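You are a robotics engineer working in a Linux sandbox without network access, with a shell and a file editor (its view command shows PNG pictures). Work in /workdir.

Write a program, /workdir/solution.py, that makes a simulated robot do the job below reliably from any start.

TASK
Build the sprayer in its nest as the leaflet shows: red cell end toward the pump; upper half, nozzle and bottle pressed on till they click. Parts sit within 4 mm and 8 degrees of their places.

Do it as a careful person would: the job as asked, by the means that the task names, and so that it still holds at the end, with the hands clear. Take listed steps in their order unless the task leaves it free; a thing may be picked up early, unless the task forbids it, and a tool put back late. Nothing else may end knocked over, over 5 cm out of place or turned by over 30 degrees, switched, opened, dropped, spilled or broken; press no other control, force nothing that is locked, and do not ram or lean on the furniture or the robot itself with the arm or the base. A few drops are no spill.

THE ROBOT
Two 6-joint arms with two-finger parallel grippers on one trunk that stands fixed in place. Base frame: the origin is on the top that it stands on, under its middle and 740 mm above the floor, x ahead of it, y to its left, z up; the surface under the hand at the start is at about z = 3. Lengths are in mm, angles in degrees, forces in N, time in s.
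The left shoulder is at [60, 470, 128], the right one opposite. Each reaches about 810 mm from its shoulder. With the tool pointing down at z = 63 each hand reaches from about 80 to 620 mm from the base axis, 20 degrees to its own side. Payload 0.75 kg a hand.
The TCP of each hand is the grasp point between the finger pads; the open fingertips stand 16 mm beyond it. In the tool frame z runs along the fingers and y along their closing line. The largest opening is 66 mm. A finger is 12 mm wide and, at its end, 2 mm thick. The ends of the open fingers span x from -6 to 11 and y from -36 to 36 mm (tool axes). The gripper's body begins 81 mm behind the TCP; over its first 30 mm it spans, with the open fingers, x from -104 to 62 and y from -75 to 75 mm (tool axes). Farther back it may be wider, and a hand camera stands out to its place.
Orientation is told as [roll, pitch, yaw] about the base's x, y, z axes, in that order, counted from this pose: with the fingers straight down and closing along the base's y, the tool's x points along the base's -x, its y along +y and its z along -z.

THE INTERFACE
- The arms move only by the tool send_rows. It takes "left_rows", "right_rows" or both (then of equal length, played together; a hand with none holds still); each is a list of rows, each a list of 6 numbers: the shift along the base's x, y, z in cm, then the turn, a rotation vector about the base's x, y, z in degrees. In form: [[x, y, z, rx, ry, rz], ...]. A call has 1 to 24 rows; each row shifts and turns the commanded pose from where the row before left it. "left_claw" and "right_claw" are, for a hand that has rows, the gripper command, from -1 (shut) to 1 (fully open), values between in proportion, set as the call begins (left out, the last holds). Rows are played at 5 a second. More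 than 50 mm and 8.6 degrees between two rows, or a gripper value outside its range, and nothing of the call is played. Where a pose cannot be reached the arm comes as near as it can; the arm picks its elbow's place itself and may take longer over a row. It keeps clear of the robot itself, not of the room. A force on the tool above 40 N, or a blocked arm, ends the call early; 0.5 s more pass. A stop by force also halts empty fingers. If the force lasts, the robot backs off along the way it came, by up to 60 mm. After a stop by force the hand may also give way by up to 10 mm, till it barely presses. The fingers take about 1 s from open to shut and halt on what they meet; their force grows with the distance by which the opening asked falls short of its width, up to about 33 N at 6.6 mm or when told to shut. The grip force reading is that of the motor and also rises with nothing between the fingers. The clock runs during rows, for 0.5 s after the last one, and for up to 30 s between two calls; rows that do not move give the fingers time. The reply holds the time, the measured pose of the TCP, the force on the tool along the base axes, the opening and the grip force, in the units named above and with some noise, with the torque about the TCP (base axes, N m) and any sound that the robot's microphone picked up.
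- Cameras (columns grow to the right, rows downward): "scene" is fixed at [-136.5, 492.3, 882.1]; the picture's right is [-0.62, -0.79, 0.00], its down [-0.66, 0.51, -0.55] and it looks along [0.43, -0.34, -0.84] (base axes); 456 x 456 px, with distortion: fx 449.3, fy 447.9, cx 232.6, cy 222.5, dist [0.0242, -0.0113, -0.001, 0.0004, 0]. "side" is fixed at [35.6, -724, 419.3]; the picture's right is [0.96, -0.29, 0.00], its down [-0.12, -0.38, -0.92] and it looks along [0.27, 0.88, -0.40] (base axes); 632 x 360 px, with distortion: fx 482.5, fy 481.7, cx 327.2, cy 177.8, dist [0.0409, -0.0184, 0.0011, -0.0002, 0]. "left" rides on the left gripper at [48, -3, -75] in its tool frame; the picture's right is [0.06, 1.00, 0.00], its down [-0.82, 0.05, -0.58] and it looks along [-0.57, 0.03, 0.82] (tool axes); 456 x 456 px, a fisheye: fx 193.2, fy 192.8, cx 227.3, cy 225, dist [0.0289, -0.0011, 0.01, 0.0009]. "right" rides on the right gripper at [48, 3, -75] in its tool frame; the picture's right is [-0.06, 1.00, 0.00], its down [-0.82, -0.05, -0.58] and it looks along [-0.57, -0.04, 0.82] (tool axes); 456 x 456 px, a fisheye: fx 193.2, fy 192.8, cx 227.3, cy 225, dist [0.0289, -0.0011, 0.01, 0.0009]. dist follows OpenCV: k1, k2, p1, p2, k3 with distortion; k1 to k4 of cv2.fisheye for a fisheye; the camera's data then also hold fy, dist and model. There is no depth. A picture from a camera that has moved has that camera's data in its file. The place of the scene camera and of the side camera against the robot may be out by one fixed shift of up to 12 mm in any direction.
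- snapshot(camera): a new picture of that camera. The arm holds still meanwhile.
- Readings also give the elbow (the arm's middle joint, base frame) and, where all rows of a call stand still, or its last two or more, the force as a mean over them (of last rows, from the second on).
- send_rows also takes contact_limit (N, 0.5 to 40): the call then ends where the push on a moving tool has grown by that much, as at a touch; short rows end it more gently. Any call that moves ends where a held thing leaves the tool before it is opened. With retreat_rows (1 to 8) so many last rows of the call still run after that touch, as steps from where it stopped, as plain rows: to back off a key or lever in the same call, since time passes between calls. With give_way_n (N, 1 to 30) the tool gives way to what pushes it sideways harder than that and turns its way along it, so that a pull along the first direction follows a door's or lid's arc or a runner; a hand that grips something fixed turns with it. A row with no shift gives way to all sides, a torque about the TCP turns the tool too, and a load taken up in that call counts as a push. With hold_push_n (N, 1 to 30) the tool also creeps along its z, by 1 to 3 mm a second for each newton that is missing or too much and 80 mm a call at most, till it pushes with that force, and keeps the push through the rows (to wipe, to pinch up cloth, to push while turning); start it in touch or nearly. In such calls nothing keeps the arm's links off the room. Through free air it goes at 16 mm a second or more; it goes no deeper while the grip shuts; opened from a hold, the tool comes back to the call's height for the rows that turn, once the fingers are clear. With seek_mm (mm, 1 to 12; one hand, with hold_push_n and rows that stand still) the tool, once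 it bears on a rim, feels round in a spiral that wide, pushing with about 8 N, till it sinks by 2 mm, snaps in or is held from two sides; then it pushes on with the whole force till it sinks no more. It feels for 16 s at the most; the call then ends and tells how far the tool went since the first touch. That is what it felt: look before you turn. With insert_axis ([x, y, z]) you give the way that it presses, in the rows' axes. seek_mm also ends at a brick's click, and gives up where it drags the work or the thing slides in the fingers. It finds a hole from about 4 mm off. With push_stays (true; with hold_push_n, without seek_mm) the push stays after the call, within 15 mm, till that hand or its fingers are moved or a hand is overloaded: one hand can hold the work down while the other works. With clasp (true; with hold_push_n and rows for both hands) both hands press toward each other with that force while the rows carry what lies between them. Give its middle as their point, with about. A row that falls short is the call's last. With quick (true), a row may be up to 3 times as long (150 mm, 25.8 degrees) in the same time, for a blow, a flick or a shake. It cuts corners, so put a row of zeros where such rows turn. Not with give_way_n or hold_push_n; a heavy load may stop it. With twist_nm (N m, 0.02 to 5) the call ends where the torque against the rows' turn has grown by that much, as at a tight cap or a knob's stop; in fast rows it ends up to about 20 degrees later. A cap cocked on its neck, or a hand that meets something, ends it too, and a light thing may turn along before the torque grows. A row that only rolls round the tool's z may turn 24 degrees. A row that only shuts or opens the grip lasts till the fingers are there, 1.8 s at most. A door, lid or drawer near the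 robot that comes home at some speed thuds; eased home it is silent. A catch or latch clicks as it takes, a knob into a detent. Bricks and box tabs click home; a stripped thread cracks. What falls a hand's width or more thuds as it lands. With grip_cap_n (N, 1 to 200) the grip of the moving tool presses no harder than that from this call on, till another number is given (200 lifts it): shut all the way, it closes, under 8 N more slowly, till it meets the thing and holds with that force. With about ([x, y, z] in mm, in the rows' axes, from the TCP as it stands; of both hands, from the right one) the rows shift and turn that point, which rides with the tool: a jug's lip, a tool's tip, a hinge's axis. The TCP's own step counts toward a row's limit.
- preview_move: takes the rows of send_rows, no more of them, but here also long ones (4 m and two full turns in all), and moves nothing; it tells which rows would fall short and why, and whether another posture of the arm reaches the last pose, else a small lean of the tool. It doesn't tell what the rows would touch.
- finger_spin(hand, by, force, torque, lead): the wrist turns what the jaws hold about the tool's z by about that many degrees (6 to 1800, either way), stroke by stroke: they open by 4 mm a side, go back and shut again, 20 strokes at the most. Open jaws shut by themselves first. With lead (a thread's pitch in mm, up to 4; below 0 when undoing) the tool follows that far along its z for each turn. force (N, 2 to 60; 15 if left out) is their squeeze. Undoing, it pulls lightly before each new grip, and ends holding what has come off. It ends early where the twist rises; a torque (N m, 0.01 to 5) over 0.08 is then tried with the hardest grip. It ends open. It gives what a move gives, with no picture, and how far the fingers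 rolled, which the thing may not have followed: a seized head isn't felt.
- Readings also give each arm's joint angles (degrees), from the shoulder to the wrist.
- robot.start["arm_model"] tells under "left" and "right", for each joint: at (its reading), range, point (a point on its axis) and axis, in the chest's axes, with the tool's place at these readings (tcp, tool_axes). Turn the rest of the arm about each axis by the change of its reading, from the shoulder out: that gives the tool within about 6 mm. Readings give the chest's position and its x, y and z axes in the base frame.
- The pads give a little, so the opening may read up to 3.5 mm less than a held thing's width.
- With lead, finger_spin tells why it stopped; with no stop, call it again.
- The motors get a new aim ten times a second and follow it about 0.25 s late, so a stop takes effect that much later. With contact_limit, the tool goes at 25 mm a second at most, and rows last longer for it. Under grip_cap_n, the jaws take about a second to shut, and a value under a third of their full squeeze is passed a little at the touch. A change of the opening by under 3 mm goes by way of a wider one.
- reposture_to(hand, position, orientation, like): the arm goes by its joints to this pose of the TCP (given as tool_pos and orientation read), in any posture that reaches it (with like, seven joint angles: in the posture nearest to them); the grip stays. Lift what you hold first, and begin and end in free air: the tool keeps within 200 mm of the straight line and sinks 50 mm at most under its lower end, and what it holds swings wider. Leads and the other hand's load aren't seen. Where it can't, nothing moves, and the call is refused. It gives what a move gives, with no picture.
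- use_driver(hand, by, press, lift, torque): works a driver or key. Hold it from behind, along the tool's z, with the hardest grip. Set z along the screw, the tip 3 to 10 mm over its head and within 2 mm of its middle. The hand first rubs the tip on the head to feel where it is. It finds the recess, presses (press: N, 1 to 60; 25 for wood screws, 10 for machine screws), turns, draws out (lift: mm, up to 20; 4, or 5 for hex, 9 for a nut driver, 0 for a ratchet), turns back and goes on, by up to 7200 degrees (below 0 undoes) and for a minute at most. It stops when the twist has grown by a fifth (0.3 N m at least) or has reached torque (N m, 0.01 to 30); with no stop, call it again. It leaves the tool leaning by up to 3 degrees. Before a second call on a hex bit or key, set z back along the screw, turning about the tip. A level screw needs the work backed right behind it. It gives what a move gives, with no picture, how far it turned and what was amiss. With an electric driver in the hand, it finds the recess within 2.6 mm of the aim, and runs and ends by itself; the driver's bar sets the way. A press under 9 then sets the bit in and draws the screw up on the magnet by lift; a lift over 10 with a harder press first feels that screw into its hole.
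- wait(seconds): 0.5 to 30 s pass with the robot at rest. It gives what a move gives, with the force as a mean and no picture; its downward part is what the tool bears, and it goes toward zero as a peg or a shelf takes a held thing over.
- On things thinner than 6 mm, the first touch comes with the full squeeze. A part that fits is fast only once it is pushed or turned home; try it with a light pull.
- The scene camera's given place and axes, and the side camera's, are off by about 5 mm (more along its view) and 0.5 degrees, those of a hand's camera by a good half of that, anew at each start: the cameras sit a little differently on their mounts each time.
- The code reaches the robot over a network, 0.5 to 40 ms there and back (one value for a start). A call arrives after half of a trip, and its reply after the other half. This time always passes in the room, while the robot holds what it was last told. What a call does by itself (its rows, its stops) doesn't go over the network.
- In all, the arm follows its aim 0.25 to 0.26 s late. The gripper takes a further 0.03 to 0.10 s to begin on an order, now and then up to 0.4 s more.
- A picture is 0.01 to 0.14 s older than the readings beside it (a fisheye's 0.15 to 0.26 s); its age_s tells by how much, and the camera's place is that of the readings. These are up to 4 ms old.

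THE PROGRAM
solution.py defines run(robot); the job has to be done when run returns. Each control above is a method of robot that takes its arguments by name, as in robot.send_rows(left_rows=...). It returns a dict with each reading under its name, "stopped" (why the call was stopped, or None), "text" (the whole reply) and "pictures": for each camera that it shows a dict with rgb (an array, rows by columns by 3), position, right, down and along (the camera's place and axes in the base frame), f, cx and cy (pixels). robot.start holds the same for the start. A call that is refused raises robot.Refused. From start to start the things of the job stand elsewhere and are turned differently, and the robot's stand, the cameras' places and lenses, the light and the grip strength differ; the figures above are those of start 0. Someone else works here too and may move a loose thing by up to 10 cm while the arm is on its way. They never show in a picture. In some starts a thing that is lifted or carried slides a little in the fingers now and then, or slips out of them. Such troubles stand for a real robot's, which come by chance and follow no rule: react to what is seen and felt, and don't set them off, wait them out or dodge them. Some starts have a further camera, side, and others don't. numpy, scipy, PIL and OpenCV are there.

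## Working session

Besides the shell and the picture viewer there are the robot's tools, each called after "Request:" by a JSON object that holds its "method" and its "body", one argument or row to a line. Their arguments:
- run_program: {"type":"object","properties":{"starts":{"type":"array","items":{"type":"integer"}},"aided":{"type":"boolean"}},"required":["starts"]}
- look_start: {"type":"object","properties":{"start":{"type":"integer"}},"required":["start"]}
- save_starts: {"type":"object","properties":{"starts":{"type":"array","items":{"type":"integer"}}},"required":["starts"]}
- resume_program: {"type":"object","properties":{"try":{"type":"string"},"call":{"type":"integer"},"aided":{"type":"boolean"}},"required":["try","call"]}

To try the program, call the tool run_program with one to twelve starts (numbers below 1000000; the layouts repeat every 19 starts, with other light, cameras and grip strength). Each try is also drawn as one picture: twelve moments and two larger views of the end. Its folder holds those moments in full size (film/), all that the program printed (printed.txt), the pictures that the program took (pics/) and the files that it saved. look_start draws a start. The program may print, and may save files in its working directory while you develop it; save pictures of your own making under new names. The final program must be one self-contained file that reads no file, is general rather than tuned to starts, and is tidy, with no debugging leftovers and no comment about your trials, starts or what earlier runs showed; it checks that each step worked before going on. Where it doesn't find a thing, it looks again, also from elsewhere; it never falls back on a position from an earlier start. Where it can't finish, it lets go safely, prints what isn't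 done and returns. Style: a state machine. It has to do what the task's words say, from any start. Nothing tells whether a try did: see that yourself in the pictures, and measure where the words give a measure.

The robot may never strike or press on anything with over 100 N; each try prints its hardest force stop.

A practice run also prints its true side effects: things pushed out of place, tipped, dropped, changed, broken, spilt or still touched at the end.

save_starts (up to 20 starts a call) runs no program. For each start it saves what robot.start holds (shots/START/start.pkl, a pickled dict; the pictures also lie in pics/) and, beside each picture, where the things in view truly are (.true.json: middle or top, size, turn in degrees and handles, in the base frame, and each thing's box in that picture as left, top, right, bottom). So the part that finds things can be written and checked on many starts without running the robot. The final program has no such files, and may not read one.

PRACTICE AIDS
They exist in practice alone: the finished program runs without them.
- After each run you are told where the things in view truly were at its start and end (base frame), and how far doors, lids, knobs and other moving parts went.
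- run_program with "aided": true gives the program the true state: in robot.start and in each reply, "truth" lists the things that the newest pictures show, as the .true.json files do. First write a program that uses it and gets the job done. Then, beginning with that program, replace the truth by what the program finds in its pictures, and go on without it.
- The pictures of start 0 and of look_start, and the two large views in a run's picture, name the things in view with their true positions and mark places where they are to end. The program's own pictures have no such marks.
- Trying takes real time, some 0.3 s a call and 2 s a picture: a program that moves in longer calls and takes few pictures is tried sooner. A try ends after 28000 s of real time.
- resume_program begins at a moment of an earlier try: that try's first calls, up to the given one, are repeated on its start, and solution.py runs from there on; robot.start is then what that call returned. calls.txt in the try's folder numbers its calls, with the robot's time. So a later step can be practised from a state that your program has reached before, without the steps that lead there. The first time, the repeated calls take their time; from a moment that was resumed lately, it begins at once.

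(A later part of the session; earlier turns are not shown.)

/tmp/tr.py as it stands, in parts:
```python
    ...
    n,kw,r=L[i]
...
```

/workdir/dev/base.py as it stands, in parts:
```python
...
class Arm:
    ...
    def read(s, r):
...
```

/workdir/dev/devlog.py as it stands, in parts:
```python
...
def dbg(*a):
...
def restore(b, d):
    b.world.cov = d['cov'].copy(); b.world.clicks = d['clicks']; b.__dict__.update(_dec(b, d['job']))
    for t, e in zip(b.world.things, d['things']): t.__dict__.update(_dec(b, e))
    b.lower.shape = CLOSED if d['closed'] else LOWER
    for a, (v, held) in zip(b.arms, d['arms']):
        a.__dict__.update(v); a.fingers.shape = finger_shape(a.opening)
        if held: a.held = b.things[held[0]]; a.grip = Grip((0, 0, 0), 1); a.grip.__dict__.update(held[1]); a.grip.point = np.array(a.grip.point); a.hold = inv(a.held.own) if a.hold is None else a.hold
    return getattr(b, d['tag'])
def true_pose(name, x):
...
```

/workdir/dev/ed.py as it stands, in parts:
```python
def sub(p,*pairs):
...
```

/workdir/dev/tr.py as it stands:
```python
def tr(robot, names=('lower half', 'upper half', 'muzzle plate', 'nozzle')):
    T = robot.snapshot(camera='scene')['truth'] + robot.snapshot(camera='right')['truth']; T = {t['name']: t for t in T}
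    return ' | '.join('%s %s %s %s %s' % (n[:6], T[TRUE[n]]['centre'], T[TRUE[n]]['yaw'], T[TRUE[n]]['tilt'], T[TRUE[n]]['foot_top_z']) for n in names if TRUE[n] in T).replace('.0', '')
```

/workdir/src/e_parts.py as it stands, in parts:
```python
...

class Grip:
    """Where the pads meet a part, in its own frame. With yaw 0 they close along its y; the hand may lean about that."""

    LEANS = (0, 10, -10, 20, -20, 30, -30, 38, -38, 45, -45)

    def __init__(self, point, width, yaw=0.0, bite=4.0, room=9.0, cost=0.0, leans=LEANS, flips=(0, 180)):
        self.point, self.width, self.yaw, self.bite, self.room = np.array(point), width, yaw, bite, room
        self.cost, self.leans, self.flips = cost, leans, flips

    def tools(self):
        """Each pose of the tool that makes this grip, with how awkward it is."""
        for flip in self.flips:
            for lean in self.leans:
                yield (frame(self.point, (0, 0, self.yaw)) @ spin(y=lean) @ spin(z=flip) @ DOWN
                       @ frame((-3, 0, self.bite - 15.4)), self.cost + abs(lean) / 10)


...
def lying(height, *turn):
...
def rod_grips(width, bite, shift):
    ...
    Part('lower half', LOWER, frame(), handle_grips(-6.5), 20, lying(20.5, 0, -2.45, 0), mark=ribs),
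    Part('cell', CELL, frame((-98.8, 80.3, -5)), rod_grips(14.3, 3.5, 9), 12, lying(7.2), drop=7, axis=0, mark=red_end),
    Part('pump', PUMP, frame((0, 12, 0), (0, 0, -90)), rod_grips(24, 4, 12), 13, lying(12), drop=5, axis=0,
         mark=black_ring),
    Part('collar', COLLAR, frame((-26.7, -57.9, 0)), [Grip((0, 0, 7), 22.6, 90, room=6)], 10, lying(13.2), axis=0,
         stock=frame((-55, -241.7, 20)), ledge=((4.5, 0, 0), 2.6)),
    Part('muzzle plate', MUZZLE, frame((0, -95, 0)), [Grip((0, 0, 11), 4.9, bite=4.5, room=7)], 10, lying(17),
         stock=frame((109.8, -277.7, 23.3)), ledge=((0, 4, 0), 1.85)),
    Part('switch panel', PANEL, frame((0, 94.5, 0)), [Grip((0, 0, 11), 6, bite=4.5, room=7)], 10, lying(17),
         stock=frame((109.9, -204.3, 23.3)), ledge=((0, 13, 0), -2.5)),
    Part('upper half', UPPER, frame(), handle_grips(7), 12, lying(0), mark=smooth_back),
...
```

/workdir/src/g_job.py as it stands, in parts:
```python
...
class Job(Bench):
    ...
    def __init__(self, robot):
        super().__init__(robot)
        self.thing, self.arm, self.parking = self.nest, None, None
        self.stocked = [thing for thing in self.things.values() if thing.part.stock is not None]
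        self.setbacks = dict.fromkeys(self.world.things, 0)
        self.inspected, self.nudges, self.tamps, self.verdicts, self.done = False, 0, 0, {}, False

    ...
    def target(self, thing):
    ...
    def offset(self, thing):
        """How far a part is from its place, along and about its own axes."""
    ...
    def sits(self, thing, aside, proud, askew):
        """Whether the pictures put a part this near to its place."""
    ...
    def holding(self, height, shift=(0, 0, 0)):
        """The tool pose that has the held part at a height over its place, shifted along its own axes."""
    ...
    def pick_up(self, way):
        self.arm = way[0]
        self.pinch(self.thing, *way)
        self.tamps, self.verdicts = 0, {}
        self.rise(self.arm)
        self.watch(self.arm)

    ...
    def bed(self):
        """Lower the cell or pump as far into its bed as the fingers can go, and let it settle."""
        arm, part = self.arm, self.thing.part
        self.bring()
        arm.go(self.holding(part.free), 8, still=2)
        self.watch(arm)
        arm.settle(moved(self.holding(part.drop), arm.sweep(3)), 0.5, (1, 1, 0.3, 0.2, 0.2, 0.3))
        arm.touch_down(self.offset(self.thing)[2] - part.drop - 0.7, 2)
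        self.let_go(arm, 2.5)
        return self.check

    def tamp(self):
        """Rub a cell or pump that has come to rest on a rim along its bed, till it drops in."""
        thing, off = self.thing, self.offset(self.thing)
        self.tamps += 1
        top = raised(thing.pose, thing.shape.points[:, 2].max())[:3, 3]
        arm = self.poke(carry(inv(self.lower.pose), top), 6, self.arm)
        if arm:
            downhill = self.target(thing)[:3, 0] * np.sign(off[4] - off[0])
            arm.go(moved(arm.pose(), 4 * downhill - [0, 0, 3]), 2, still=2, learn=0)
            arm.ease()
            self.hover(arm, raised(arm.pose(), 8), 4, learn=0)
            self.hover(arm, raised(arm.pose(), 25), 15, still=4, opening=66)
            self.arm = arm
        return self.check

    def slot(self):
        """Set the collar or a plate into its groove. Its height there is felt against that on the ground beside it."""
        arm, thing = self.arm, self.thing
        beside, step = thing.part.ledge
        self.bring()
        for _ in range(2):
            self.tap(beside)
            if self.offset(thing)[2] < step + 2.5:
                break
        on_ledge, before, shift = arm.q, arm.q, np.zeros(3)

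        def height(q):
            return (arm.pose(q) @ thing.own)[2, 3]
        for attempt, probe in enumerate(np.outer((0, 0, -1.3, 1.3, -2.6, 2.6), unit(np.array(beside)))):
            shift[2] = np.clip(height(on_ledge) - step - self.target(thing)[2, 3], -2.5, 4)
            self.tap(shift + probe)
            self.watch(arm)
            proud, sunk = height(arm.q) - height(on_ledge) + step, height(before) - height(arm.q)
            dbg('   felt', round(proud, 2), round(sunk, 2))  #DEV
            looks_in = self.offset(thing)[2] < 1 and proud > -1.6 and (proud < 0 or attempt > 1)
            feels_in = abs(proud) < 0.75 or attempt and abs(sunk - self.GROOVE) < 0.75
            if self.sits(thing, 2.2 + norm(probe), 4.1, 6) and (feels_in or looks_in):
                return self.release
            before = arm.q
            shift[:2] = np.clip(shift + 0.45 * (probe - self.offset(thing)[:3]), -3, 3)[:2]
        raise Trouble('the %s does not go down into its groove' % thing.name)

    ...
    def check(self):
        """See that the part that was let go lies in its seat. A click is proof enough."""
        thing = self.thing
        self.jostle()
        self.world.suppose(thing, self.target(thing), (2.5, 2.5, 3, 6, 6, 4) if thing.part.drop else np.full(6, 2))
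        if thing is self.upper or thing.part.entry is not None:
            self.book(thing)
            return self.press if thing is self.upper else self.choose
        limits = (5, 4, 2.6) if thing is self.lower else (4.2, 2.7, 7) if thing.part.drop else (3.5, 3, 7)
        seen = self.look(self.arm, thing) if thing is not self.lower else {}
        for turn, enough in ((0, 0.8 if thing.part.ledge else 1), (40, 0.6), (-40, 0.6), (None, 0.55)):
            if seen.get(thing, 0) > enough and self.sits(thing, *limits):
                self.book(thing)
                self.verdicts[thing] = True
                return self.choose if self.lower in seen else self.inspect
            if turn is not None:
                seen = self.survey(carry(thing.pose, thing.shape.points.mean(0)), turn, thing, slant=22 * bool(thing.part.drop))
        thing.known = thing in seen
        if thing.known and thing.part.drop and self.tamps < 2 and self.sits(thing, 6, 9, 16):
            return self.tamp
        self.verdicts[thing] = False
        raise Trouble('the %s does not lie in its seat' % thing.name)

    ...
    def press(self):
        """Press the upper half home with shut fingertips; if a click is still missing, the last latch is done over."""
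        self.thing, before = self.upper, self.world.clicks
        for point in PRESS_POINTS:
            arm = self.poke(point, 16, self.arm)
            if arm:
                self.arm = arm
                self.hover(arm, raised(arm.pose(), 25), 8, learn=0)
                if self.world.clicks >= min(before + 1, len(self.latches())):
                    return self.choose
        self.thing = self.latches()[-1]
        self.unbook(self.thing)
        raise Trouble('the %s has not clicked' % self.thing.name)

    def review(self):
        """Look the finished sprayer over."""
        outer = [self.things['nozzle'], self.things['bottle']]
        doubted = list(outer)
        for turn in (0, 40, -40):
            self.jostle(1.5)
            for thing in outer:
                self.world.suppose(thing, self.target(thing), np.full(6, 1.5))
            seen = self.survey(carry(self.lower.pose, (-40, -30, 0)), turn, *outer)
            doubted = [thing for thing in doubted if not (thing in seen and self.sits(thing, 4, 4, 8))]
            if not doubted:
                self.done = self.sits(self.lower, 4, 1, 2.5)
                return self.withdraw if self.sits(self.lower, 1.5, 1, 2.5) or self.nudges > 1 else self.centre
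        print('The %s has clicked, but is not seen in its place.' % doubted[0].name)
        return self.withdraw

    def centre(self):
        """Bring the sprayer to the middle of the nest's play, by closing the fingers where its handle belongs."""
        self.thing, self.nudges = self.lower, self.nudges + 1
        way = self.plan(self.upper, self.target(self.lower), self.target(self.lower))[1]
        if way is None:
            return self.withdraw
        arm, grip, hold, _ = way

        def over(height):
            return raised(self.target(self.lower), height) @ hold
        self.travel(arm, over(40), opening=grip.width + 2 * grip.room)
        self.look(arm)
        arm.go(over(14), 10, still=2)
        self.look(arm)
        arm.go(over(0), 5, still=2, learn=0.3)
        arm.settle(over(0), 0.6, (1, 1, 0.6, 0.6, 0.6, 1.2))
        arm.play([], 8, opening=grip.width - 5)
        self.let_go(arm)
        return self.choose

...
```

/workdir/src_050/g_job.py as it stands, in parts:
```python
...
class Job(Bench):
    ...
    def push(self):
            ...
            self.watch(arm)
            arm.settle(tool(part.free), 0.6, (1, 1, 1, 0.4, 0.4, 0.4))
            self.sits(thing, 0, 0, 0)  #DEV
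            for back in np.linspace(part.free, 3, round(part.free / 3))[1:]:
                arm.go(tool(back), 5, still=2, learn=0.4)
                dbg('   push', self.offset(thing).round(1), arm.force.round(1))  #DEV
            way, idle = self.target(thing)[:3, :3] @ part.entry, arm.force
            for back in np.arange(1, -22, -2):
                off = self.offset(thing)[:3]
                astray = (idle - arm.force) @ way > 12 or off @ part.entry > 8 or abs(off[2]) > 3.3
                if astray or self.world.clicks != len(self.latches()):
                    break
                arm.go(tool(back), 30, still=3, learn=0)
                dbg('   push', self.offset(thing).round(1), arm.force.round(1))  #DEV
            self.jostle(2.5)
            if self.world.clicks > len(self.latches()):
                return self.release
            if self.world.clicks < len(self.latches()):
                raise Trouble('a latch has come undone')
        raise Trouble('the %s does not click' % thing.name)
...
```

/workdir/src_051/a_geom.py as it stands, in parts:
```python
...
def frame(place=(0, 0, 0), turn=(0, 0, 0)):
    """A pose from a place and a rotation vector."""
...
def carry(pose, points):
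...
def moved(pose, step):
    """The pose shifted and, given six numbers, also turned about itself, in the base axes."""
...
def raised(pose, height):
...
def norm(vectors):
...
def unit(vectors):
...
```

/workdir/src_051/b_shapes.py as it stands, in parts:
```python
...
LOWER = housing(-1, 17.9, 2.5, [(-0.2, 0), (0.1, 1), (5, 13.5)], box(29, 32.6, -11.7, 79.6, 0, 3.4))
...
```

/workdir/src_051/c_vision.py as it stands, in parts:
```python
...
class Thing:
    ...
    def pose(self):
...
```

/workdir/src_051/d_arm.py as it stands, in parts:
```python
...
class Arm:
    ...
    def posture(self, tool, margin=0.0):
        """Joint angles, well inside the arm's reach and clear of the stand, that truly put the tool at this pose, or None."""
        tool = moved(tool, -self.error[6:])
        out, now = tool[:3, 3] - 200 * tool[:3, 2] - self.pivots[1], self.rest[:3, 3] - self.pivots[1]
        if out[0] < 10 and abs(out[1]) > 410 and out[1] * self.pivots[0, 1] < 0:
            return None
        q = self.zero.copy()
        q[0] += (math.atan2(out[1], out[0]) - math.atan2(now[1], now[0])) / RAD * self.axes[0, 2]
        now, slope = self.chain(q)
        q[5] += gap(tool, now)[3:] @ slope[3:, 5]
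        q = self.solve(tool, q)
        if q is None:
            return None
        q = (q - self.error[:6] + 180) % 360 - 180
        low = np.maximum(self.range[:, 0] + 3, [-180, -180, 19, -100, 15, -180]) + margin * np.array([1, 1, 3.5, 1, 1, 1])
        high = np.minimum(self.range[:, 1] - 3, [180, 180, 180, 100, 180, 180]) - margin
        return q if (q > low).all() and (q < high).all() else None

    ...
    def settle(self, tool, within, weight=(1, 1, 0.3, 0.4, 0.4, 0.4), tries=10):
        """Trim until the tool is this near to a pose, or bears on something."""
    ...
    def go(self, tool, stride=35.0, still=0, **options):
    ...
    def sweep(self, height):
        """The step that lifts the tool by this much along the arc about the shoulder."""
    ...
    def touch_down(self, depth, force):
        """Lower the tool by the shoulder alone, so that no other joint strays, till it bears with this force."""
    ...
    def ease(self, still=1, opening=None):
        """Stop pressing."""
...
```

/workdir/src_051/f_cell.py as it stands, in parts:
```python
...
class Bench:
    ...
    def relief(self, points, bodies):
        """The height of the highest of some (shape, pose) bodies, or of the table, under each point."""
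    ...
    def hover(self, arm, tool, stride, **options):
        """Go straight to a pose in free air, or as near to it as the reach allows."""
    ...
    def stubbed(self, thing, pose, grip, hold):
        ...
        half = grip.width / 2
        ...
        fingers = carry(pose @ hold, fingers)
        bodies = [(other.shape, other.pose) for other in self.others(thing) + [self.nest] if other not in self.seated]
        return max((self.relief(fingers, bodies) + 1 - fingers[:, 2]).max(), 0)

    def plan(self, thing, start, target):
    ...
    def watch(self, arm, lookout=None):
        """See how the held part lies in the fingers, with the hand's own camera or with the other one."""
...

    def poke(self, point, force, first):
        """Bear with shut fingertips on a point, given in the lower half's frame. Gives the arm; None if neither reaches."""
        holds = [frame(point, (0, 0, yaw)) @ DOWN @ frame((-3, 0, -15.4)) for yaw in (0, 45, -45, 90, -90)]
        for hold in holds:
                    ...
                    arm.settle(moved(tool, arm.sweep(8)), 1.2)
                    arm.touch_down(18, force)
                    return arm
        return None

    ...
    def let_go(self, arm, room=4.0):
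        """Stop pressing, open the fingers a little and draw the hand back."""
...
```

```bash
cd /workdir && python dev/taps2.py "05*_*" "switch panel" 1; python dev/taps2.py "05*_*" "collar" 1;  python dev/taps2.py "04[6-9]*_*" "switch panel" 1 | cut -c1-150; python dev/taps2.py "04[89]*_*" "collar" 1 | cut -c1-150; python dev/taps2.py "04[89]*_*" "muzzle plate" 1 | cut -c1-150
```

```text
050_start68 336 n0 felt  0.82 sunk -3.32 est [-0.3  0.5  0.4  0.7  0.4  0.1] true [ 1.1 -1. ] z28 tilt 90 
050_start68 346 n1 felt  0.69 sunk  0.13 est [-0.5  0.6  0.9  0.7  0.5 -0.2] true [ 0.2 -0. ] z28 tilt 90 ACCEPT
050_start72 314 n0 felt  3.26 sunk -5.76 est [-0.1 -2.5  3.  -1.8 -2.2  0.4] true [ 0.5 -3. ] z30 tilt 89 
050_start72 328 n1 felt  1.31 sunk  1.95 est [-0.5 -0.1  1.   0.5 -1.  -0.4] true [ 0.5 -1. ] z29 tilt 91 ACCEPT
050_start76 298 n0 felt  2.88 sunk -5.38 est [-0.2 -2.3  3.9  0.3 -0.1 -0.3] true [ 0.5 -4. ] z30 tilt 89 
050_start76 311 n1 felt  0.52 sunk  2.36 est [-0.5  0.4  1.5  0.2  0.3  0.4] true [ 0.5 -1. ] z28 tilt 89 ACCEPT
050_start77 377 n0 felt  2.76 sunk -5.26 est [0.1 1.  1.8 0.4 0.3 0.6] true [ 1.5 -1. ] z30 tilt 90 
050_start77 391 n1 felt  0.48 sunk  2.28 est [-0.6 -0.6 -0.2 -0.7  0.  -0.1] true [ 1.5 -2. ] z28 tilt 89 ACCEPT
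051_start74 365 n0 felt   1.1 sunk  -3.6 est [ 0.1 -0.6  0.8  0.4 -0.4  0.1] true [ 2.1 -2. ] z28 tilt 90 
051_start74 375 n1 felt  0.49 sunk  0.61 est [-0.4  0.4  0.2  0.7 -0.   0. ] true [ 1.1 -2. ] z28 tilt 90 ACCEPT
051_start82 604 n0 felt  0.97 sunk -3.47 est [ 1.5 -0.3  1.4 -0.7 -2.9 -0.1] true [ 1.1 -1. ] z28 tilt 90 
051_start82 615 n1 felt  0.99 sunk -0.02 est [ 0.9 -0.2 -1.1 -0.1  1.9 -0.1] true [ 0.1 -1. ] z28 tilt 90 
051_start82 627 n2 felt   0.6 sunk  0.37 est [ 1.6 -0.8 -1.5 -0.5 -1.  -0.3] true [ 1.1 -1. ] z28 tilt 90 ACCEPT
051_start85 592 n0 felt  2.86 sunk -5.36 est [ 0.1 -2.9  3.8  0.5 -0.1  0.2] true [ 0.5 -4. ] z30 tilt 91 
051_start85 607 n1 felt  0.64 sunk  2.21 est [ 0.1 -0.1  1.3  0.3  0.6 -0.3] true [ 0.5 -1. ] z28 tilt 91 ACCEPT
050_start71 263 n0 felt  2.64 sunk -0.04 est [ 1.5  0.4  3.3 -0.  -0.4  0.3] true [ 2.  -0.1] z31 tilt 90 
050_start71 278 n1 felt -0.22 sunk  2.87 est [-0.2 -0.1  0.5 -0.   1.   0.4] true [-1.  -0.1] z28 tilt 88 ACCEPT
050_start77 172 n0 felt  2.75 sunk -0.15 est [ 2.3  0.3  3.2 -0.  -0.6 -0.3] true [ 3.  -0.1] z31 tilt 91 
050_start77 186 n1 felt  2.15 sunk   0.6 est [ 1.5  0.6  2.5 -0.   0.4 -0.1] true [ 2.  -0.1] z31 tilt 89 
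050_start77 197 n2 felt  2.87 sunk -0.72 est [-1.6  0.4  3.2 -0.   0.1  0.1] true [-1.  -0.1] z31 tilt 89 
050_start77 216 n3 felt -0.63 sunk   3.5 est [ 0.1 -0.  -0.1 -0.   0.6  0.3] true [ 0.  -0.1] z28 tilt 89 ACCEPT
051_start79 172 n0 felt  2.55 sunk  0.05 est [ 2.   0.4  4.1  0.  -0.5  0. ] true [ 2.  -0.7] z31 tilt 92 
051_start79 189 n1 felt -0.45 sunk   3.0 est [-0.5  0.7  0.7 -0.   0.1 -0.1] true [-1.   0.3] z28 tilt 91 ACCEPT
051_start84 186 n0 felt  2.19 sunk  0.41 est [ 1.8  0.3  3.3 -0.  -0.1  0. ] true [ 1.  -0.1] z31 tilt 90 
051_start84 200 n1 felt -0.83 sunk  3.02 est [-0.3 -0.   0.5 -0.   0.3  0.1] true [-1.  -0.1] z28 tilt 89 ACCEPT
051_start86 220 n0 felt  2.55 sunk  0.05 est [ 1.7  0.4  3.4 -0.  -0.2 -0. ] true [2.  0.9] z31 tilt 90 
051_start86 239 n1 felt  3.09 sunk -0.54 est [-1.3  0.2  4.   0.   1.2  0.1] true [-1.  -0.1] z31 tilt 89 
051_start86 253 n2 felt -0.62 sunk  3.71 est [-0.5 -0.1  0.2 -0.   0.5  0.2] true [-1.  -1.1] z28 tilt 90 ACCEPT
046_start39 319 n0 felt [8.62 sunk 8.62] est [ 0.3 -2.4 -1.2 -0.5  2.8 -1.2] true [-8.  -6.9] z38 tilt 87 
046_start39 331 n1 felt     [ sunk  5.12 est [ 1.  -0.1 -5.8 -0.8  1.  -0.1] true [-5.9 -3.9] z36 tilt 88 
046_start39 346 n2 felt  [5.2 sunk 2.53] est [  1.8   1.5  -5.2   1.1 -15.3  -0.4] true [-7.9 -3.9] z36 tilt 89 
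046_start39 428 n0 felt [-0.47 sunk -0.47] est [ 4.6  4.  -7.5  0.6 -0.3  0.8] true [-7.8 -0.9] z33 tilt 88 
046_start39 443 n1 felt  [4.4 sunk 7.44] est [ 0.6 -3.3 -2.6 -3.1  1.3  0.3] true [-7.  -6.9] z38 tilt 87 
046_start39 457 n2 felt     [ sunk  1.54 est [ 1.2  1.7 -5.   0.2  2.3 -0. ] true [-8.9 -2.9] z35 tilt 89 ACCEPT
046_start41 410 n0 felt [7.63 sunk 7.63] est [ 0.6 -1.8  0.7 -0.5 -5.1  0.5] true [ 1.5 -3. ] z30 tilt 89 
046_start41 421 n1 felt  [6.2 sunk 0.83] est [-0.4 -0.2 -0.8  0.7  0.3 -0.1] true [ 0.5 -2. ] z28 tilt 90 
046_start41 433 n2 felt [6.09 sunk 2.13] est [-0.2  0.8 -0.4  0.5  0.1 -0.3] true [0.5 0. ] z28 tilt 90 ACCEPT
046_start43 337 n0 felt [1.76 sunk 1.76] est [ 0.1 -1.5  3.4  0.7 -0.8 -0.1] true [ 1.5 -3. ] z30 tilt 90 
046_start43 347 n1 felt [2.19 sunk 2.68] est [-0.3 -1.1  3.6  0.1  0.8  0.3] true [ 0.5 -3. ] z30 tilt 89 
046_start43 356 n2 felt [-0.24 sunk -0.18] est [-0.5  0.6  1.1  0.4  0.2  0.2] true [-0.5 -1. ] z28 tilt 89 ACCEPT
046_start44 346 n0 felt   [8. sunk   8.] est [-1.4  3.   5.9  1.6 -4.7 -6.6] true [-0.2  3. ] z30 tilt 95 
046_start44 363 n1 felt [7.18 sunk 1.52] est [ 0.6 -2.2  3.8 -0.6 -1.6  3.1] true [ 1.9 -2.9] z30 tilt 90 
046_start44 375 n2 felt [6.69 sunk 1.75] est [ 0.8 -0.9  4.3 -1.4  3.1  3.7] true [ 1.9 -1.9] z30 tilt 87 
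046_start44 391 n3 felt [6.43 sunk 1.96] est [ 1.1 -0.7  4.  -1.   3.1  2.2] true [ 0.9 -0.9] z29 tilt 89 
046_start44 409 n4 felt [5.84 sunk 1.65] est [ 0.2 -0.3  3.1  1.9  2.8  0.9] true [ 0.5 -2. ] z29 tilt 92 
046_start44 444 n0 felt [7.29 sunk 7.29] est [ 1.6  0.6  2.4 -0.3 -5.5 -0.4] true [ 3.5 -1. ] z30 tilt 90 
046_start44 454 n1 felt [5.07 sunk 0.01] est [ 0.7 -0.6  0.6  0.9 -0.4 -0. ] true [ 1.5 -2. ] z28 tilt 91 ACCEPT
046_start46 276 n0 felt [9.75 sunk 9.75] est [-1.   5.9  4.2  3.8 -3.9 -1.5] true [-0.5  5. ] z32 tilt 93 
046_start46 355 n0 felt [0.53 sunk 0.53] est [ 0.1 -1.2  1.7  0.9 -0.8  0. ] true [ 1.9 -1.9] z28 tilt 92 ACCEPT
046_start51 372 n0 felt [2.64 sunk 2.64] est [ 0.1  1.3  2.4 -0.2 -1.  -0.3] true [ 1.2 -0. ] z30 tilt 90 
046_start51 389 n1 felt [2.36 sunk 1.97] est [ 0.  -2.3  2.3  0.5 -1.1 -0.2] true [ 1.1 -4. ] z30 tilt 91 
046_start51 399 n2 felt [0.45 sunk 0.35] est [-0.1 -0.3 -0.1 -0.7 -0.3 -0.4] true [ 1.1 -1. ] z28 tilt 90 ACCEPT
048_start49 351 n0 felt  2.39 sunk -5.09 est [ 0.7 -2.4 -0.5 -0.8 -0.2  0.4] true [ 1.5 -3. ] z30 tilt 90 
048_start49 362 n1 felt  0.09 sunk   2.3 est [-0.2 -0.3 -2.6  0.7  0.8 -0.3] true [ 0.5 -1. ] z28 tilt 91 ACCEPT
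048_start52 377 n0 felt  2.73 sunk -5.43 est [-0.  -2.4  2.6  0.6 -0.7 -0. ] true [ 0.5 -3. ] z30 tilt 89 
048_start52 387 n1 felt  0.45 sunk  2.28 est [-0.4  0.6  0.1  0.3 -0.5  0. ] true [ 1.1 -1. ] z28 tilt 89 ACCEPT
048_start61 309 n0 felt -2.18 sunk -0.52 est [ 2.4  2.4 -2.2 -1.7 -5.8  0. ] true [1.7 6.1] z25 tilt 90 
048_start61 364 n0 felt -2.82 sunk  0.12 est [-0.4 -1.  -2.1 -0.2 -0.8 -0.4] true [-0.5  7. ] z25 tilt 89 ACCEPT
049_start49 442 n0 felt  1.45 sunk -3.95 est [-1.5 -0.4  1.3 -1.4 -2.8  0.5] true [ 0.5 -1. ] z29 tilt 89 
049_start49 453 n1 felt  2.51 sunk -1.07 est [-0.8 -0.2  2.6  0.6 -0.7  0.2] true [1.5 0. ] z30 tilt 91 
049_start49 462 n2 felt  3.71 sunk -1.31 est [ 1.5 -0.4  5.9  0.8 -3.3 -0. ] true [ 1.5 -1. ] z32 tilt 91 
049_start49 472 n3 felt  2.21 sunk  1.45 est [-0.3 -0.1  4.2  0.7 -0.4 -0.7] true [0.5 0. ] z30 tilt 91 ACCEPT
049_start63 264 n0 felt   2.8 sunk  -5.3 est [-1.1  3.4  5.7 -0.4 -1.5  1.1] true [5.2 1.9] z33 tilt 90 
049_start63 275 n1 felt  4.05 sunk -1.25 est [ 0.8  1.2  7.3  0.3 -3.   0.1] true [ 7.2 -0.1] z34 tilt 91 
049_start63 288 n2 felt  0.24 sunk  3.81 est [-2.2  0.2  3.1 -0.5 -1.1  0.6] true [ 4.1 -1.1] z30 tilt 90 ACCEPT
049_start65 315 n0 felt  2.68 sunk -5.18 est [-0.2 -2.6  3.   0.4 -0.9 -0. ] true [ 0.5 -4. ] z30 tilt 90 
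049_start65 328 n1 felt  0.51 sunk  2.17 est [-0.5  0.5  0.7  0.3 -0.1  0.4] true [ 0.5 -1. ] z28 tilt 90 ACCEPT
049_start66 420 n0 felt  3.12 sunk -5.62 est [-1.4 -1.6  1.6 -0.2 -1.3 -0.9] true [ 2.1 -4. ] z30 tilt 90 
049_start66 434 n1 felt  0.71 sunk  2.43 est [-1.9  0.7 -0.6  0.8  1.  -0.1] true [ 1.1 -1. ] z28 tilt 91 ACCEPT
049_start69 339 n0 felt  2.42 sunk -4.92 est [ 0.4 -2.8  2.1 -0.1 -2.  -0.1] true [ 1.1 -4. ] z30 tilt 90 
049_start69 350 n1 felt  0.52 sunk   1.9 est [ 0.7 -0.2 -0.8  0.3 -0.9 -0. ] true [ 0.5 -1. ] z28 tilt 91 ACCEPT
048_start48 201 n0 felt  3.05 sunk -0.45 est [ 2.9  0.1  3.2  0.  -0.1 -0.1] true [2.  0.3] z31 tilt 90 
048_start48 214 n1 felt  -0.0 sunk  3.05 est [ 0.3 -0.2  0.2 -0.  -0.1 -0. ] true [ 1.  -0.1] z28 tilt 90 ACCEPT
048_start61 195 n0 felt -0.69 sunk  3.29 est [-0.7  0.2  0.7 -0.   0.6 -0.3] true [-1.   0.9] z28 tilt 90 ACCEPT
048_start61 429 n0 felt  7.04 sunk -4.44 est [2.1 1.2 7.  0.  2.5 0.2] true [-0.9 -2.5] z35 tilt 91 
048_start61 447 n1 felt  1.62 sunk  5.41 est [-1.  -0.5  2.3  0.   2.1  0.9] true [ 0.  -1.5] z30 tilt 89 
048_start61 462 n2 felt  -0.7 sunk  2.31 est [-0.3 -0.  -0.  -0.   0.2  0.3] true [ 1.  -0.5] z28 tilt 88 ACCEPT
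049_start55 202 n0 felt -4.59 sunk  7.19 est [ 0.4  1.1 -0.2 -0.  -0.2 -0.4] true [ 1.  -0.1] z28 tilt 89 
049_start55 218 n1 felt -1.02 sunk -3.56 est [-1.2  0.4  3.5 -0.   1.2 -0.1] true [-1.  -0.1] z31 tilt 88 
049_start55 232 n2 felt -4.71 sunk   3.7 est [ 0.4  0.1 -0.2 -0.   0.3 -0.3] true [ 1.  -0.1] z28 tilt 89 
049_start55 250 n3 felt -4.68 sunk -0.03 est [ 0.3  0.1 -0.2 -0.   0.7  0.2] true [ 0.  -0.1] z28 tilt 88 
049_start55 269 n4 felt -4.71 sunk  0.03 est [ 0.2  0.1 -0.1 -0.   0.8  0.3] true [ 0.  -0.5] z28 tilt 88 
049_start55 306 n0 felt  3.27 sunk -0.67 est [-1.9  0.5  3.5  0.   0.4 -0.1] true [-2.   0.4] z31 tilt 89 
049_start55 318 n1 felt  2.41 sunk  0.86 est [ 2.6  0.6  2.6  0.  -0.1 -0.1] true [3.  0.5] z31 tilt 89 
049_start55 330 n2 felt  3.15 sunk -0.75 est [-2.   0.6  3.4 -0.   0.6 -0.5] true [-3.  -0.1] z31 tilt 88 
049_start55 349 n3 felt -0.22 sunk  3.37 est [ 0.1  1.  -0.1  0.   0.7 -0.6] true [0.  0.9] z28 tilt 88 ACCEPT
049_start65 181 n0 felt  2.89 sunk -0.29 est [ 1.5  0.3  3.5 -0.  -0.5 -0.5] true [1.  0.3] z31 tilt 90 
049_start65 196 n1 felt -0.14 sunk  3.03 est [-0.2 -0.3  0.2 -0.   0.5 -0.2] true [ 0.  -0.1] z28 tilt 89 ACCEPT
049_start66 266 n0 felt -2.27 sunk  4.87 est [-0.4  0.4  0.9 -0.  -0.1 -0.1] true [0.  0.3] z28 tilt 90 
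049_start66 284 n1 felt -1.99 sunk -0.28 est [-0.4  0.4  1.1 -0.   0.4 -0.3] true [0.  0.3] z28 tilt 89 
049_start66 295 n2 felt  0.85 sunk -2.83 est [ 1.4  0.2  4.  -0.  -0.8 -0.2] true [0.  0.3] z31 tilt 90 
049_start66 311 n3 felt -2.09 sunk  2.94 est [-0.1 -0.2  0.9 -0.   0.2  0.3] true [-0.  -0.7] z28 tilt 89 ACCEPT
049_start69 177 n0 felt  2.19 sunk  0.41 est [ 1.4  0.1  3.7 -0.  -0.6 -0. ] true [2.  0.9] z31 tilt 90 
049_start69 188 n1 felt -0.59 sunk  2.79 est [ 0.5 -0.3  0.8 -0.   0.4  0. ] true [ 0.  -0.1] z28 tilt 89 ACCEPT
048_start48 263 n0 felt  1.94 sunk -0.09 est [-0.1  1.6  3.1 -0.6 -1.2 -0.3] true [0.8 2. ] z30 tilt 90 
048_start48 279 n1 felt  2.07 sunk -0.13 est [-0.2  3.   3.1 -0.1  0.3  0.2] true [0.8 2.9] z30 tilt 90 
048_start48 293 n2 felt  0.15 sunk  1.92 est [-0.6 -0.8  0.8 -0.4  0.8  0.1] true [ 0.8 -1. ] z28 tilt 90 ACCEPT
048_start49 269 n0 felt  2.01 sunk -0.16 est [0.4 3.3 3.1 0.  1.2 0.2] true [0.9 3.9] z29 tilt 91 
048_start49 283 n1 felt  0.04 sunk  1.95 est [-0.2  0.   0.7 -0.5 -0.8  0.2] true [ 0.8 -0. ] z28 tilt 91 ACCEPT
048_start50 200 n0 felt  1.63 sunk  0.22 est [-0.   2.4  2.6  0.5  0.5  0.2] true [1.5 3. ] z29 tilt 91 
048_start50 217 n1 felt -0.33 sunk  1.97 est [-0.4 -2.3  0.  -0.6 -2.5  0.1] true [0.5 0. ] z28 tilt 90 ACCEPT
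048_start52 287 n0 felt  1.95 sunk  -0.1 est [-0.3  1.5  2.9  0.1  0.3 -0.3] true [-0.2  1. ] z30 tilt 91 
048_start52 296 n1 felt  1.95 sunk  -0.0 est [-0.3  3.3  3.   0.2  0.  -0.1] true [-0.2  3. ] z30 tilt 91 
048_start52 310 n2 felt  0.02 sunk  1.94 est [-0.7 -0.1  1.  -0.1 -0.4  0.1] true [-0.2 -1. ] z28 tilt 90 ACCEPT
048_start58 215 n0 felt  2.17 sunk -0.32 est [-0.1 -3.4  3.8  0.  -0.2 -0.2] true [ 0.5 -3. ] z30 tilt 90 
048_start58 226 n1 felt  0.03 sunk  2.15 est [-0.4 -0.1  1.4 -0.8  0.4  0.3] true [0.5 0. ] z28 tilt 89 ACCEPT
048_start61 241 n0 felt  1.97 sunk -0.12 est [-0.6  1.4  3.   0.8 -0.  -0.4] true [0.8 1. ] z30 tilt 91 
048_start61 252 n1 felt  0.14 sunk  1.83 est [-0.4 -0.4  1.8 -0.3 -0.1  0.1] true [ 1.5 -1. ] z28 tilt 90 ACCEPT
048_start61 505 n0 felt  0.04 sunk  1.81 est [-0.9  1.1  1.  -0.  -0.  -0.6] true [1.2 0. ] z28 tilt 91 ACCEPT
049_start49 267 n0 felt  2.31 sunk -0.46 est [ 0.4  0.8  3.6  0.6 -2.8 -0.9] true [ 1.8 -0.1] z29 tilt 92 
049_start49 279 n1 felt  2.96 sunk -0.65 est [-0.3  2.1  4.5 -0.  -0.7  0.1] true [-0.2  2. ] z30 tilt 91 
049_start49 291 n2 felt   3.2 sunk -0.25 est [ 0.2  2.4  4.6  0.8 -0.2  0.3] true [-0.2  3. ] z30 tilt 92 
049_start49 303 n3 felt  2.99 sunk  0.21 est [-0.3  0.5  4.3  0.2  1.3  0.1] true [-0.2  1. ] z30 tilt 91 
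049_start49 316 n4 felt  2.94 sunk  0.06 est [-0.3  1.1  4.3  0.1  0.4  0.1] true [-0.2  1. ] z30 tilt 91 
049_start49 349 n0 felt  2.05 sunk  -0.2 est [0.1 3.4 4.9 0.1 0.1 0.2] true [-0.1  4. ] z30 tilt 91 
049_start49 364 n1 felt  0.25 sunk   1.8 est [-0.5 -0.6  3.1 -0.6  0.9 -0.1] true [-0.2 -0. ] z28 tilt 90 ACCEPT
049_start55 391 n0 felt  2.11 sunk -0.26 est [-0.1  1.4  3.4  0.7 -1.   0.2] true [0.8 1. ] z30 tilt 90 
049_start55 400 n1 felt  2.21 sunk  -0.1 est [ 0.3  2.1  4.  -0.3 -0.7 -0.1] true [1.5 2. ] z30 tilt 89 
049_start55 414 n2 felt  0.61 sunk  1.59 est [ 0.2  0.3  2.4 -0.5  0.5  0.5] true [-0.5  0. ] z29 tilt 89 ACCEPT
049_start62 291 n0 felt  1.52 sunk  0.33 est [0.4 3.1 3.8 0.8 1.5 0.2] true [-0.1  4. ] z30 tilt 92 
049_start62 302 n1 felt  0.26 sunk  1.26 est [ 0.8 -0.2  2.2 -0.2 -0.5  0.5] true [ 0.8 -1. ] z29 tilt 90 ACCEPT
049_start69 227 n0 felt  1.78 sunk  0.07 est [ 0.1  2.1  3.7  1.5 -0.8 -0. ] true [0.8 2. ] z30 tilt 92 
049_start69 238 n1 felt  0.76 sunk  1.02 est [ 0.7  0.7  2.8 -0.2  0.2 -0.4] true [ 1.8 -0.1] z29 tilt 90 
049_start69 251 n2 felt  0.76 sunk   0.0 est [ 0.8  0.3  3.  -0.2 -0.4 -0.1] true [0.8 1. ] z29 tilt 90 
049_start69 264 n3 felt  0.36 sunk  0.39 est [ 0.6 -1.6  3.5 -0.4 -0.8  0.1] true [ 0.8 -0. ] z29 tilt 89 ACCEPT
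```

```bash
cd /workdir && cat > /tmp/e1.py <<'E'
exec(open('dev/ed.py').read())
sub('d',("[180, 180, 180, 100, 180, 180]","[180, 180, 149, 100, 180, 180]"))
sub('e',("frame((-98.8, 80.3, -5)), rod_grips(14.3, 3.5, 9), 12, lying(7.2), drop=7,","frame((-98.7, 79.6, -5)), rod_grips(13, 3.5, 9), 12, lying(7.2), drop=7.5,"),
 ("frame((-26.7, -57.9, 0))","frame((-26.9, -57.9, 0))"),("ledge=((4.5, 0, 0), 2.6)","ledge=((4.7, 0, 0), 2.6)"),
 ("frame((0, -95, 0))","frame((0, -95.4, 0))"),("ledge=((0, 4, 0), 1.85)","ledge=((0, 4.6, 0), 1.85)"),
 ("frame((0, 94.5, 0))","frame((0, 94.8, 0))"),("ledge=((0, 13, 0), -2.5)","ledge=((0, 12.7, 0), -2.5)"))
sub('f',("""        return max((self.relief(fingers, bodies) + 1 - fingers[:, 2]).max(), 0)
""","""        walled = self.lower in self.seated and self.relief(pose[None, :3, 3], [(LOWER, self.lower.pose)])[0] > 0
        return max((self.relief(fingers, bodies) + 1 - fingers[:, 2]).max(), bool(walled and thing.part.drop) * (grip.room - 4))
"""),
("""    def poke(self, point, force, first):
        \"\"\"Bear with shut fingertips on a point, given in the lower half's frame. Gives the arm; None if neither reaches.\"\"\"
""","""    def point_at(self, point, first):
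        \"\"\"Bring shut fingertips to 8 mm over a point in the lower half's frame. Gives the arm; None if neither reaches.\"\"\"
"""),
("""                    arm.touch_down(18, force)
""",""))
sub('g',("""        arm.settle(moved(self.holding(part.drop), arm.sweep(3)), 0.5, (1, 1, 0.3, 0.2, 0.2, 0.3))
        arm.touch_down(self.offset(self.thing)[2] - part.drop - 0.7, 2)
        self.let_go(arm, 2.5)
""","""        arm.go(self.holding(part.drop + 1), 4, still=2, learn=0.3)
        self.watch(arm)
        arm.settle(self.holding(part.drop), 0.55, (1, 1, 0.4, 0.2, 0.2, 0.3))
        self.let_go(arm, 1.5)
"""),
(SRC('g').split("    def tamp(self):")[1].split("    def slot(self)")[0].join(["    def tamp(self):",""]),
'''    def nudge(self):
        """Push a cell or pump whose end has come to rest on a rim along its bed, till it drops in."""
        thing, off = self.thing, self.offset(self.thing)
        self.nudges += 1
        length, _, radius = thing.shape.points.max(0)
        high_end = np.sign(off[0] - off[4])
        start = carry(thing.part.seat, (high_end * (length + 14), off[1], radius + 2.5))
        arm = self.point_at(start, self.arm)
        if arm:
            self.arm, tool = arm, moved(arm.pose(), carry(self.lower.pose, start) - carry(arm.pose(), FINGERTIP))
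            arm.go(tool, 4, still=1, learn=0.3)
            arm.settle(tool, 1, (0.5, 0.5, 1, 0.3, 0.3, 0.3))
            arm.go(moved(tool, -14 * high_end * self.target(thing)[:3, 0]), 2, still=2, learn=0)
            arm.ease()
            self.hover(arm, raised(arm.pose(), 10), 4, learn=0)
            self.hover(arm, raised(arm.pose(), 25), 15, still=4, opening=66)
        return self.check

'''),
("self.inspected, self.nudges, self.tamps, self.verdicts, self.done","self.inspected, self.nudges, self.centrings, self.verdicts, self.done"),
("self.tamps, self.verdicts = 0, {}","self.nudges, self.verdicts = 0, {}"),
("self.tamps < 2 and self.sits(thing, 6, 9, 16):\n            return self.tamp","self.nudges < 2 and self.sits(thing, 6, 9, 16):\n            return self.nudge"),
("or self.nudges > 1 else","or self.centrings > 1 else"),
("self.thing, self.nudges = self.lower, self.nudges + 1","self.thing, self.centrings = self.lower, self.centrings + 1"),
("""            arm = self.poke(point, 16, self.arm)
            if arm:
                self.arm = arm
""","""            arm = self.point_at(point, self.arm)
            if arm:
                self.arm = arm
                arm.touch_down(18, 16)
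"""),
("np.outer((0, 0, -1.3, 1.3, -2.6, 2.6), unit(np.array(beside)))","np.outer((0, 0, -1.3, 1.3, 0), across)"),
("        beside, step = thing.part.ledge\n","        beside, step = thing.part.ledge\n        across = unit(np.array(beside))\n"),
("""            looks_in = self.offset(thing)[2] < 1 and proud > -1.6 and (proud < 0 or attempt > 1)
            feels_in = abs(proud) < 0.75 or attempt and abs(sunk - self.GROOVE) < 0.75
            if self.sits(thing, 2.2 + norm(probe), 4.1, 6) and (feels_in or looks_in):
""","""            off = self.offset(thing)[:3]
            signs = [abs(proud) < 0.8, attempt > 0 and abs(sunk - self.GROOVE) < 0.75, abs(off @ across) < 1.2, off[2] < 2.3]
            if self.sits(thing, 3.2, 7, 6) and sum(signs) > 1 and (attempt or abs(proud) < 1.3):
"""),
("0.45 * (probe - self.offset(thing)[:3]), -3, 3)","0.45 * (probe - off), -3, 3)"))
sub('e',("frame((-3, 0, self.bite - 15.4))","frame((0, 0, self.bite) - FINGERTIP)"),
("class Grip:","FINGERTIP = np.array([3, 0, 15.4])\n\n\nclass Grip:"))
sub('f',("frame((-3, 0, -15.4))","frame(-FINGERTIP)"))
E
cat dev/ed.py; sed -i "1a SRC=lambda k: open(__import__('glob').glob('src/'+k+'_*.py')[0]).read()" /tmp/e1.py; python /tmp/e1.py && ./mk.sh && grep -n "STATE tamp\|STATE bed" runs/051_start8[35]/dbg.txt runs/050_start78/dbg.txt runs/048_start60/dbg.txt; cat mk.sh; cat dev/plan_rand.py | head -40
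```

```text
def sub(p,*pairs):
    p='/workdir/src/'+[f for f in __import__('os').listdir('/workdir/src') if f.startswith(p+'_')][0]
    s=open(p).read()
    for a,b in pairs:
        assert s.count(a)==1,(p,a,s.count(a)); s=s.replace(a,b)
    open(p,'w').write(s)
runs/051_start83/dbg.txt:175:STATE bed cell call 108
runs/051_start83/dbg.txt:190:STATE tamp cell call 129
runs/051_start83/dbg.txt:205:STATE tamp cell call 153
runs/051_start85/dbg.txt:130:STATE bed cell call 136
runs/051_start85/dbg.txt:145:STATE tamp cell call 159
runs/051_start85/dbg.txt:159:STATE tamp cell call 182
runs/051_start85/dbg.txt:185:STATE bed cell call 219
runs/051_start85/dbg.txt:202:STATE tamp cell call 239
runs/051_start85/dbg.txt:216:STATE tamp cell call 261
runs/051_start85/dbg.txt:242:STATE bed cell call 297
runs/051_start85/dbg.txt:309:STATE bed pump call 384
runs/050_start78/dbg.txt:150:STATE bed cell call 114
runs/050_start78/dbg.txt:165:STATE tamp cell call 138
runs/050_start78/dbg.txt:178:STATE tamp cell call 160
runs/050_start78/dbg.txt:195:STATE bed pump call 188
runs/048_start60/dbg.txt:137:STATE bed cell call 87
runs/048_start60/dbg.txt:151:STATE tamp cell call 110
runs/048_start60/dbg.txt:165:STATE tamp cell call 133
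runs/048_start60/dbg.txt:190:STATE bed cell call 174
runs/048_start60/dbg.txt:208:STATE bed pump call 208
#!/bin/sh
cd /workdir; cat src/[a-h]_*.py dev/devlog.py $3 > solution.py; [ -n "$1" ] && echo "RESUME = ('$1', $2)" >> solution.py; python -m py_compile solution.py
exec(open('/workdir/dev/ev.py').read())
TR=pickle.load(open('/workdir/dev/truth.pkl','rb'))
rng=np.random.default_rng(1)
mode=sys.argv[1]
for s in range(19):
    r=R0(); r.start=pickle.load(open(f'/workdir/shots/{s}/start.pkl','rb')); b=Job(r); d=TR[s]
    off=((np.array(d['sprayer bottle']['centre'][:2])-[239,-322])/50).round()*50
    b.world.suppose(b.nest,frame((285+off[0],-20+off[1],0)),np.ones(6))
    for n,t in b.things.items():
        b.world.suppose(t,b.nest.own@t.part.stock if t.part.stock is not None else true_pose(n,d[TRUE[n]]),np.ones(6)); b.bound_leaflet(t)
    o=[]
    for n,t in b.things.items():
        if mode!='all' and n.split()[0] not in mode: pass
        else:
            c,w=b.plan(t,t.pose,b.target(t)); txt=''
            if w: txt='%s%.1f/e%d/l%d'%(w[0].side[0].upper(),c,w[0].posture(b.target(t)@w[2])[2],round(math.acos(min(1,-(b.target(t)@w[2])[2,2]))/RAD))
            if c>5 and t.part.entry is None:
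                c2,w2,p=b.relay(t)
                if c2+2<min(c,11): txt='relay%.1f'%c2+'(%s)'%txt
            o.append(n[:3]+':'+(txt or 'NONE'))
        b.seated.append(t); t.own=b.target(t)
    print(s,round(b.leaflet_end),*o)
```

```bash
cd /workdir && sed -i "s/    return getattr(b, d\['tag'\])/    return getattr(b, d['tag'].replace('tamp', 'nudge'))/" dev/devlog.py && cat > x1.py <<'E'
def experiment(job):
    state = job.nudge
    for _ in range(5):
        dbg('STATE', state.__name__, len(job.robot.log) - 1)
        state = state()
        if state.__name__ not in ('check', 'nudge'): break
    dbg('then', state.__name__)
E
./mk.sh 051_start83 129 x1.py; (python dev/plan_rand.py "bottle nozzle" > /tmp/plan.txt 2>&1 &)
```

```text
(no output)
```

Request:
{"method": "resume_program", "body": {
  "try": "051_start83",
  "call": 129,
  "aided": true
}}

```text
start 83: the program ran to its end; ended at 225 s after 12 calls; force stops 0; side effects: none; picture: runs/052_start83/film.png
truly, at the start (base frame, mm): lower housing half middle [104.0, 238.0, 8.0], turned -85.0 degrees; sprayer pump middle [311.0, 57.0, 12.0], turned 91.0 degrees; purple battery cell middle [255.0, 95.0, 15.0], turned 41.0 degrees; flanged bottle collar middle [130.0, -261.0, 20.0], turned -90.0 degrees; black-keyed switch panel middle [295.0, -224.0, 23.0], turned 0.0 degrees; muzzle plate middle [295.0, -301.0, 23.0], turned 0.0 degrees; upper housing half middle [420.0, 294.0, 10.0], turned -71.0 degrees; spray nozzle middle [234.0, -327.0, 15.0], turned 0.0 degrees; sprayer bottle middle [139.0, -322.0, 24.0], turned -90.0 degrees; sprayer leaflet middle [455.0, -165.0, 133.0], turned -90.0 degrees
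truly, at the end (base frame, mm): lower housing half middle [183.0, -19.0, 18.0], turned -90.0 degrees; sprayer pump middle [311.0, 57.0, 12.0], turned 91.0 degrees; purple battery cell middle [142.0, 61.0, 23.0], turned 89.0 degrees; flanged bottle collar middle [130.0, -261.0, 20.0], turned -90.0 degrees; black-keyed switch panel middle [295.0, -224.0, 23.0], turned 0.0 degrees; muzzle plate middle [295.0, -301.0, 23.0], turned 0.0 degrees; upper housing half middle [420.0, 294.0, 10.0], turned -71.0 degrees; spray nozzle middle [234.0, -327.0, 15.0], turned 0.0 degrees; sprayer bottle middle [139.0, -322.0, 24.0], turned -90.0 degrees; sprayer leaflet middle [455.0, -165.0, 133.0], turned -90.0 degrees
```

```bash
cd /workdir && cat runs/052_start83/dbg.txt | cut -c1-150; python /tmp/tr.py 052_start83 130 142 "purple battery cell" | cut -c1-220; cat /tmp/plan.txt; ./mk.sh 051_start85 159 x1.py
```

```text
STATE nudge 129
   look 132 l nest 0.88/0.22 lower half 0.73/0.67
   settle 0 [ 0.3 -0.5  0.4  0.1  0.1  0.1]
   settle 0 [ 0.  -0.3 -0.2  0.1 -0.   0.1]
STATE check 138
   look 139 l nest 0.82/0.37 lower half 0.82/0.68 cell 1.00/1.00
   look 141 l nest 0.70/0.53 lower half 0.81/0.86 cell 0.78/1.00
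   offset cell [-1.1 -0.1  1.   0.  -1.1 -0.7] T [142, 61, 23] 89 108 [14, 32]
then choose
END calls 142 real 16 cpu 1
130 l 21 [ 38.    2.8 -29.6  25.    9.2 115.9] -> [182.3  65.8  75.1] [-0.5  3.4 -1.2] F [ 0.  -1.1  3.2] 0.0 lower  [183.0, -19.0, 18.0] -90.0 0 purple [146.0, 61.0, 27.0] 62.0 108
131 l 4 [0. 0. 0. 0. 0. 0.] -> [182.3  66.   74.8] [-0.5  3.4 -1.2] F [-0.5 -0.4  2. ] 0.0 lower  [183.0, -19.0, 18.0] -90.0 0 purple [146.0, 61.0, 27.0] 62.0 108
132 snapshot lower  [183.0, -19.0, 18.0] -90.0 0 purple [146.0, 61.0, 27.0] 62.0 108
133 l 5 [  1.2  -1.1 -16.9  -1.1  -0.5  -0.4] -> [183.2  64.9  56.8] [-1.6  2.8 -1.6] F [ 0.4 -0.2  2.1] 0.0 lower  [183.0, -19.0, 18.0] -90.0 0 purple [146.0, 61.0, 27.0] 62.0 108
134 l 3 [-0.1  1.2 -8.2  0.  -0.   0.1] -> [183.1  66.3  49.4] [-1.7  2.8 -1.6] F [ 0.  -0.7  2.6] 0.0 lower  [183.0, -19.0, 18.0] -90.0 0 purple [146.0, 61.0, 27.0] 62.0 108
135 l 9 [-15.7  -2.4  10.5  -1.2  -0.4  -0. ] -> [169.8  65.9  48.9] [-1.5  2.8 -1.5] F [ 2.3 -7.8 -1.7] 0.0 lower  [183.0, -19.0, 18.0] -90.0 0 purple [142.0, 61.0, 23.0] 89.0 108
136 l 2 [ 0.7 -0.4 -1.8  0.2  0.2  0. ] -> [169.9  65.4  48.7] [-1.7  2.7 -1.5] F [ 2.4 -5.6 -0.4] 0.0 lower  [183.0, -19.0, 18.0] -90.0 0 purple [142.0, 61.0, 23.0] 89.0 108
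137 l 3 [ 0.5 -2.3 14.4 -0.7 -0.2 -0.1] -> [170.   65.6  57.7] [-1.7  2.7 -1.5] F [ 0.7 -0.2 -3.6] 0.0 lower  [183.0, -19.0, 18.0] -90.0 0 purple [142.0, 61.0, 23.0] 89.0 108
138 l 6 [-0.7  1.1 24.1 -0.1  0.1 -0.2] -> [169.4  64.8  84. ] [-1.9  2.7 -1.9] F [-0.3 -0.5 -3.1] 65.9 lower  [183.0, -19.0, 18.0] -90.0 0 purple [142.0, 61.0, 23.0] 89.0 108
139 snapshot lower  [183.0, -19.0, 18.0] -90.0 0 purple [142.0, 61.0, 23.0] 89.0 108
140 l 15 [-27.3   3.3  16.1 -12.7 -15.8 -76.5] -> [143.6  66.4 102.6] [ -2.4 -13.6 -79.4] F [ 1.7 -6.2 -1.4] 65.9 lower  [183.0, -19.0, 18.0] -90.0 0 purple [142.0, 61.0, 23.0] 89.0 108
141 snapshot lower  [183.0, -19.0, 18.0] -90.0 0 purple [142.0, 61.0, 23.0] 89.0 108
0 180 noz:R1.9/e97/l17 bot:R0.7/e79/l0
1 180 noz:R2.0/e106/l17 bot:R2.0/e88/l10
2 180 noz:R2.0/e106/l17 bot:R2.0/e88/l10
3 180 noz:R7.7/e121/l17 bot:R5.4/e94/l30
4 180 noz:R3.9/e114/l17 bot:R3.5/e95/l10
5 158 noz:R1.9/e87/l17 bot:R0.1/e71/l0
6 180 noz:R2.0/e106/l17 bot:R2.0/e88/l10
7 180 noz:R7.7/e121/l17 bot:R5.4/e94/l30
8 180 noz:R2.0/e106/l17 bot:R2.0/e88/l10
9 180 noz:R8.7/e116/l17 bot:R4.7/e89/l20
10 180 noz:R2.0/e106/l17 bot:R2.0/e88/l10
11 114 noz:R1.9/e97/l17 bot:R0.7/e79/l0
12 180 noz:R1.9/e96/l17 bot:R0.5/e85/l0
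13 180 noz:R7.7/e121/l17 bot:R5.4/e94/l30
14 180 noz:R3.1/e105/l17 bot:R1.9/e85/l0
15 173 noz:R3.1/e105/l17 bot:R1.9/e85/l0
16 180 noz:R3.1/e105/l17 bot:R1.9/e85/l0
17 180 noz:R1.9/e87/l17 bot:R0.1/e71/l0
18 180 noz:R1.9/e104/l17 bot:R1.1/e91/l10
```

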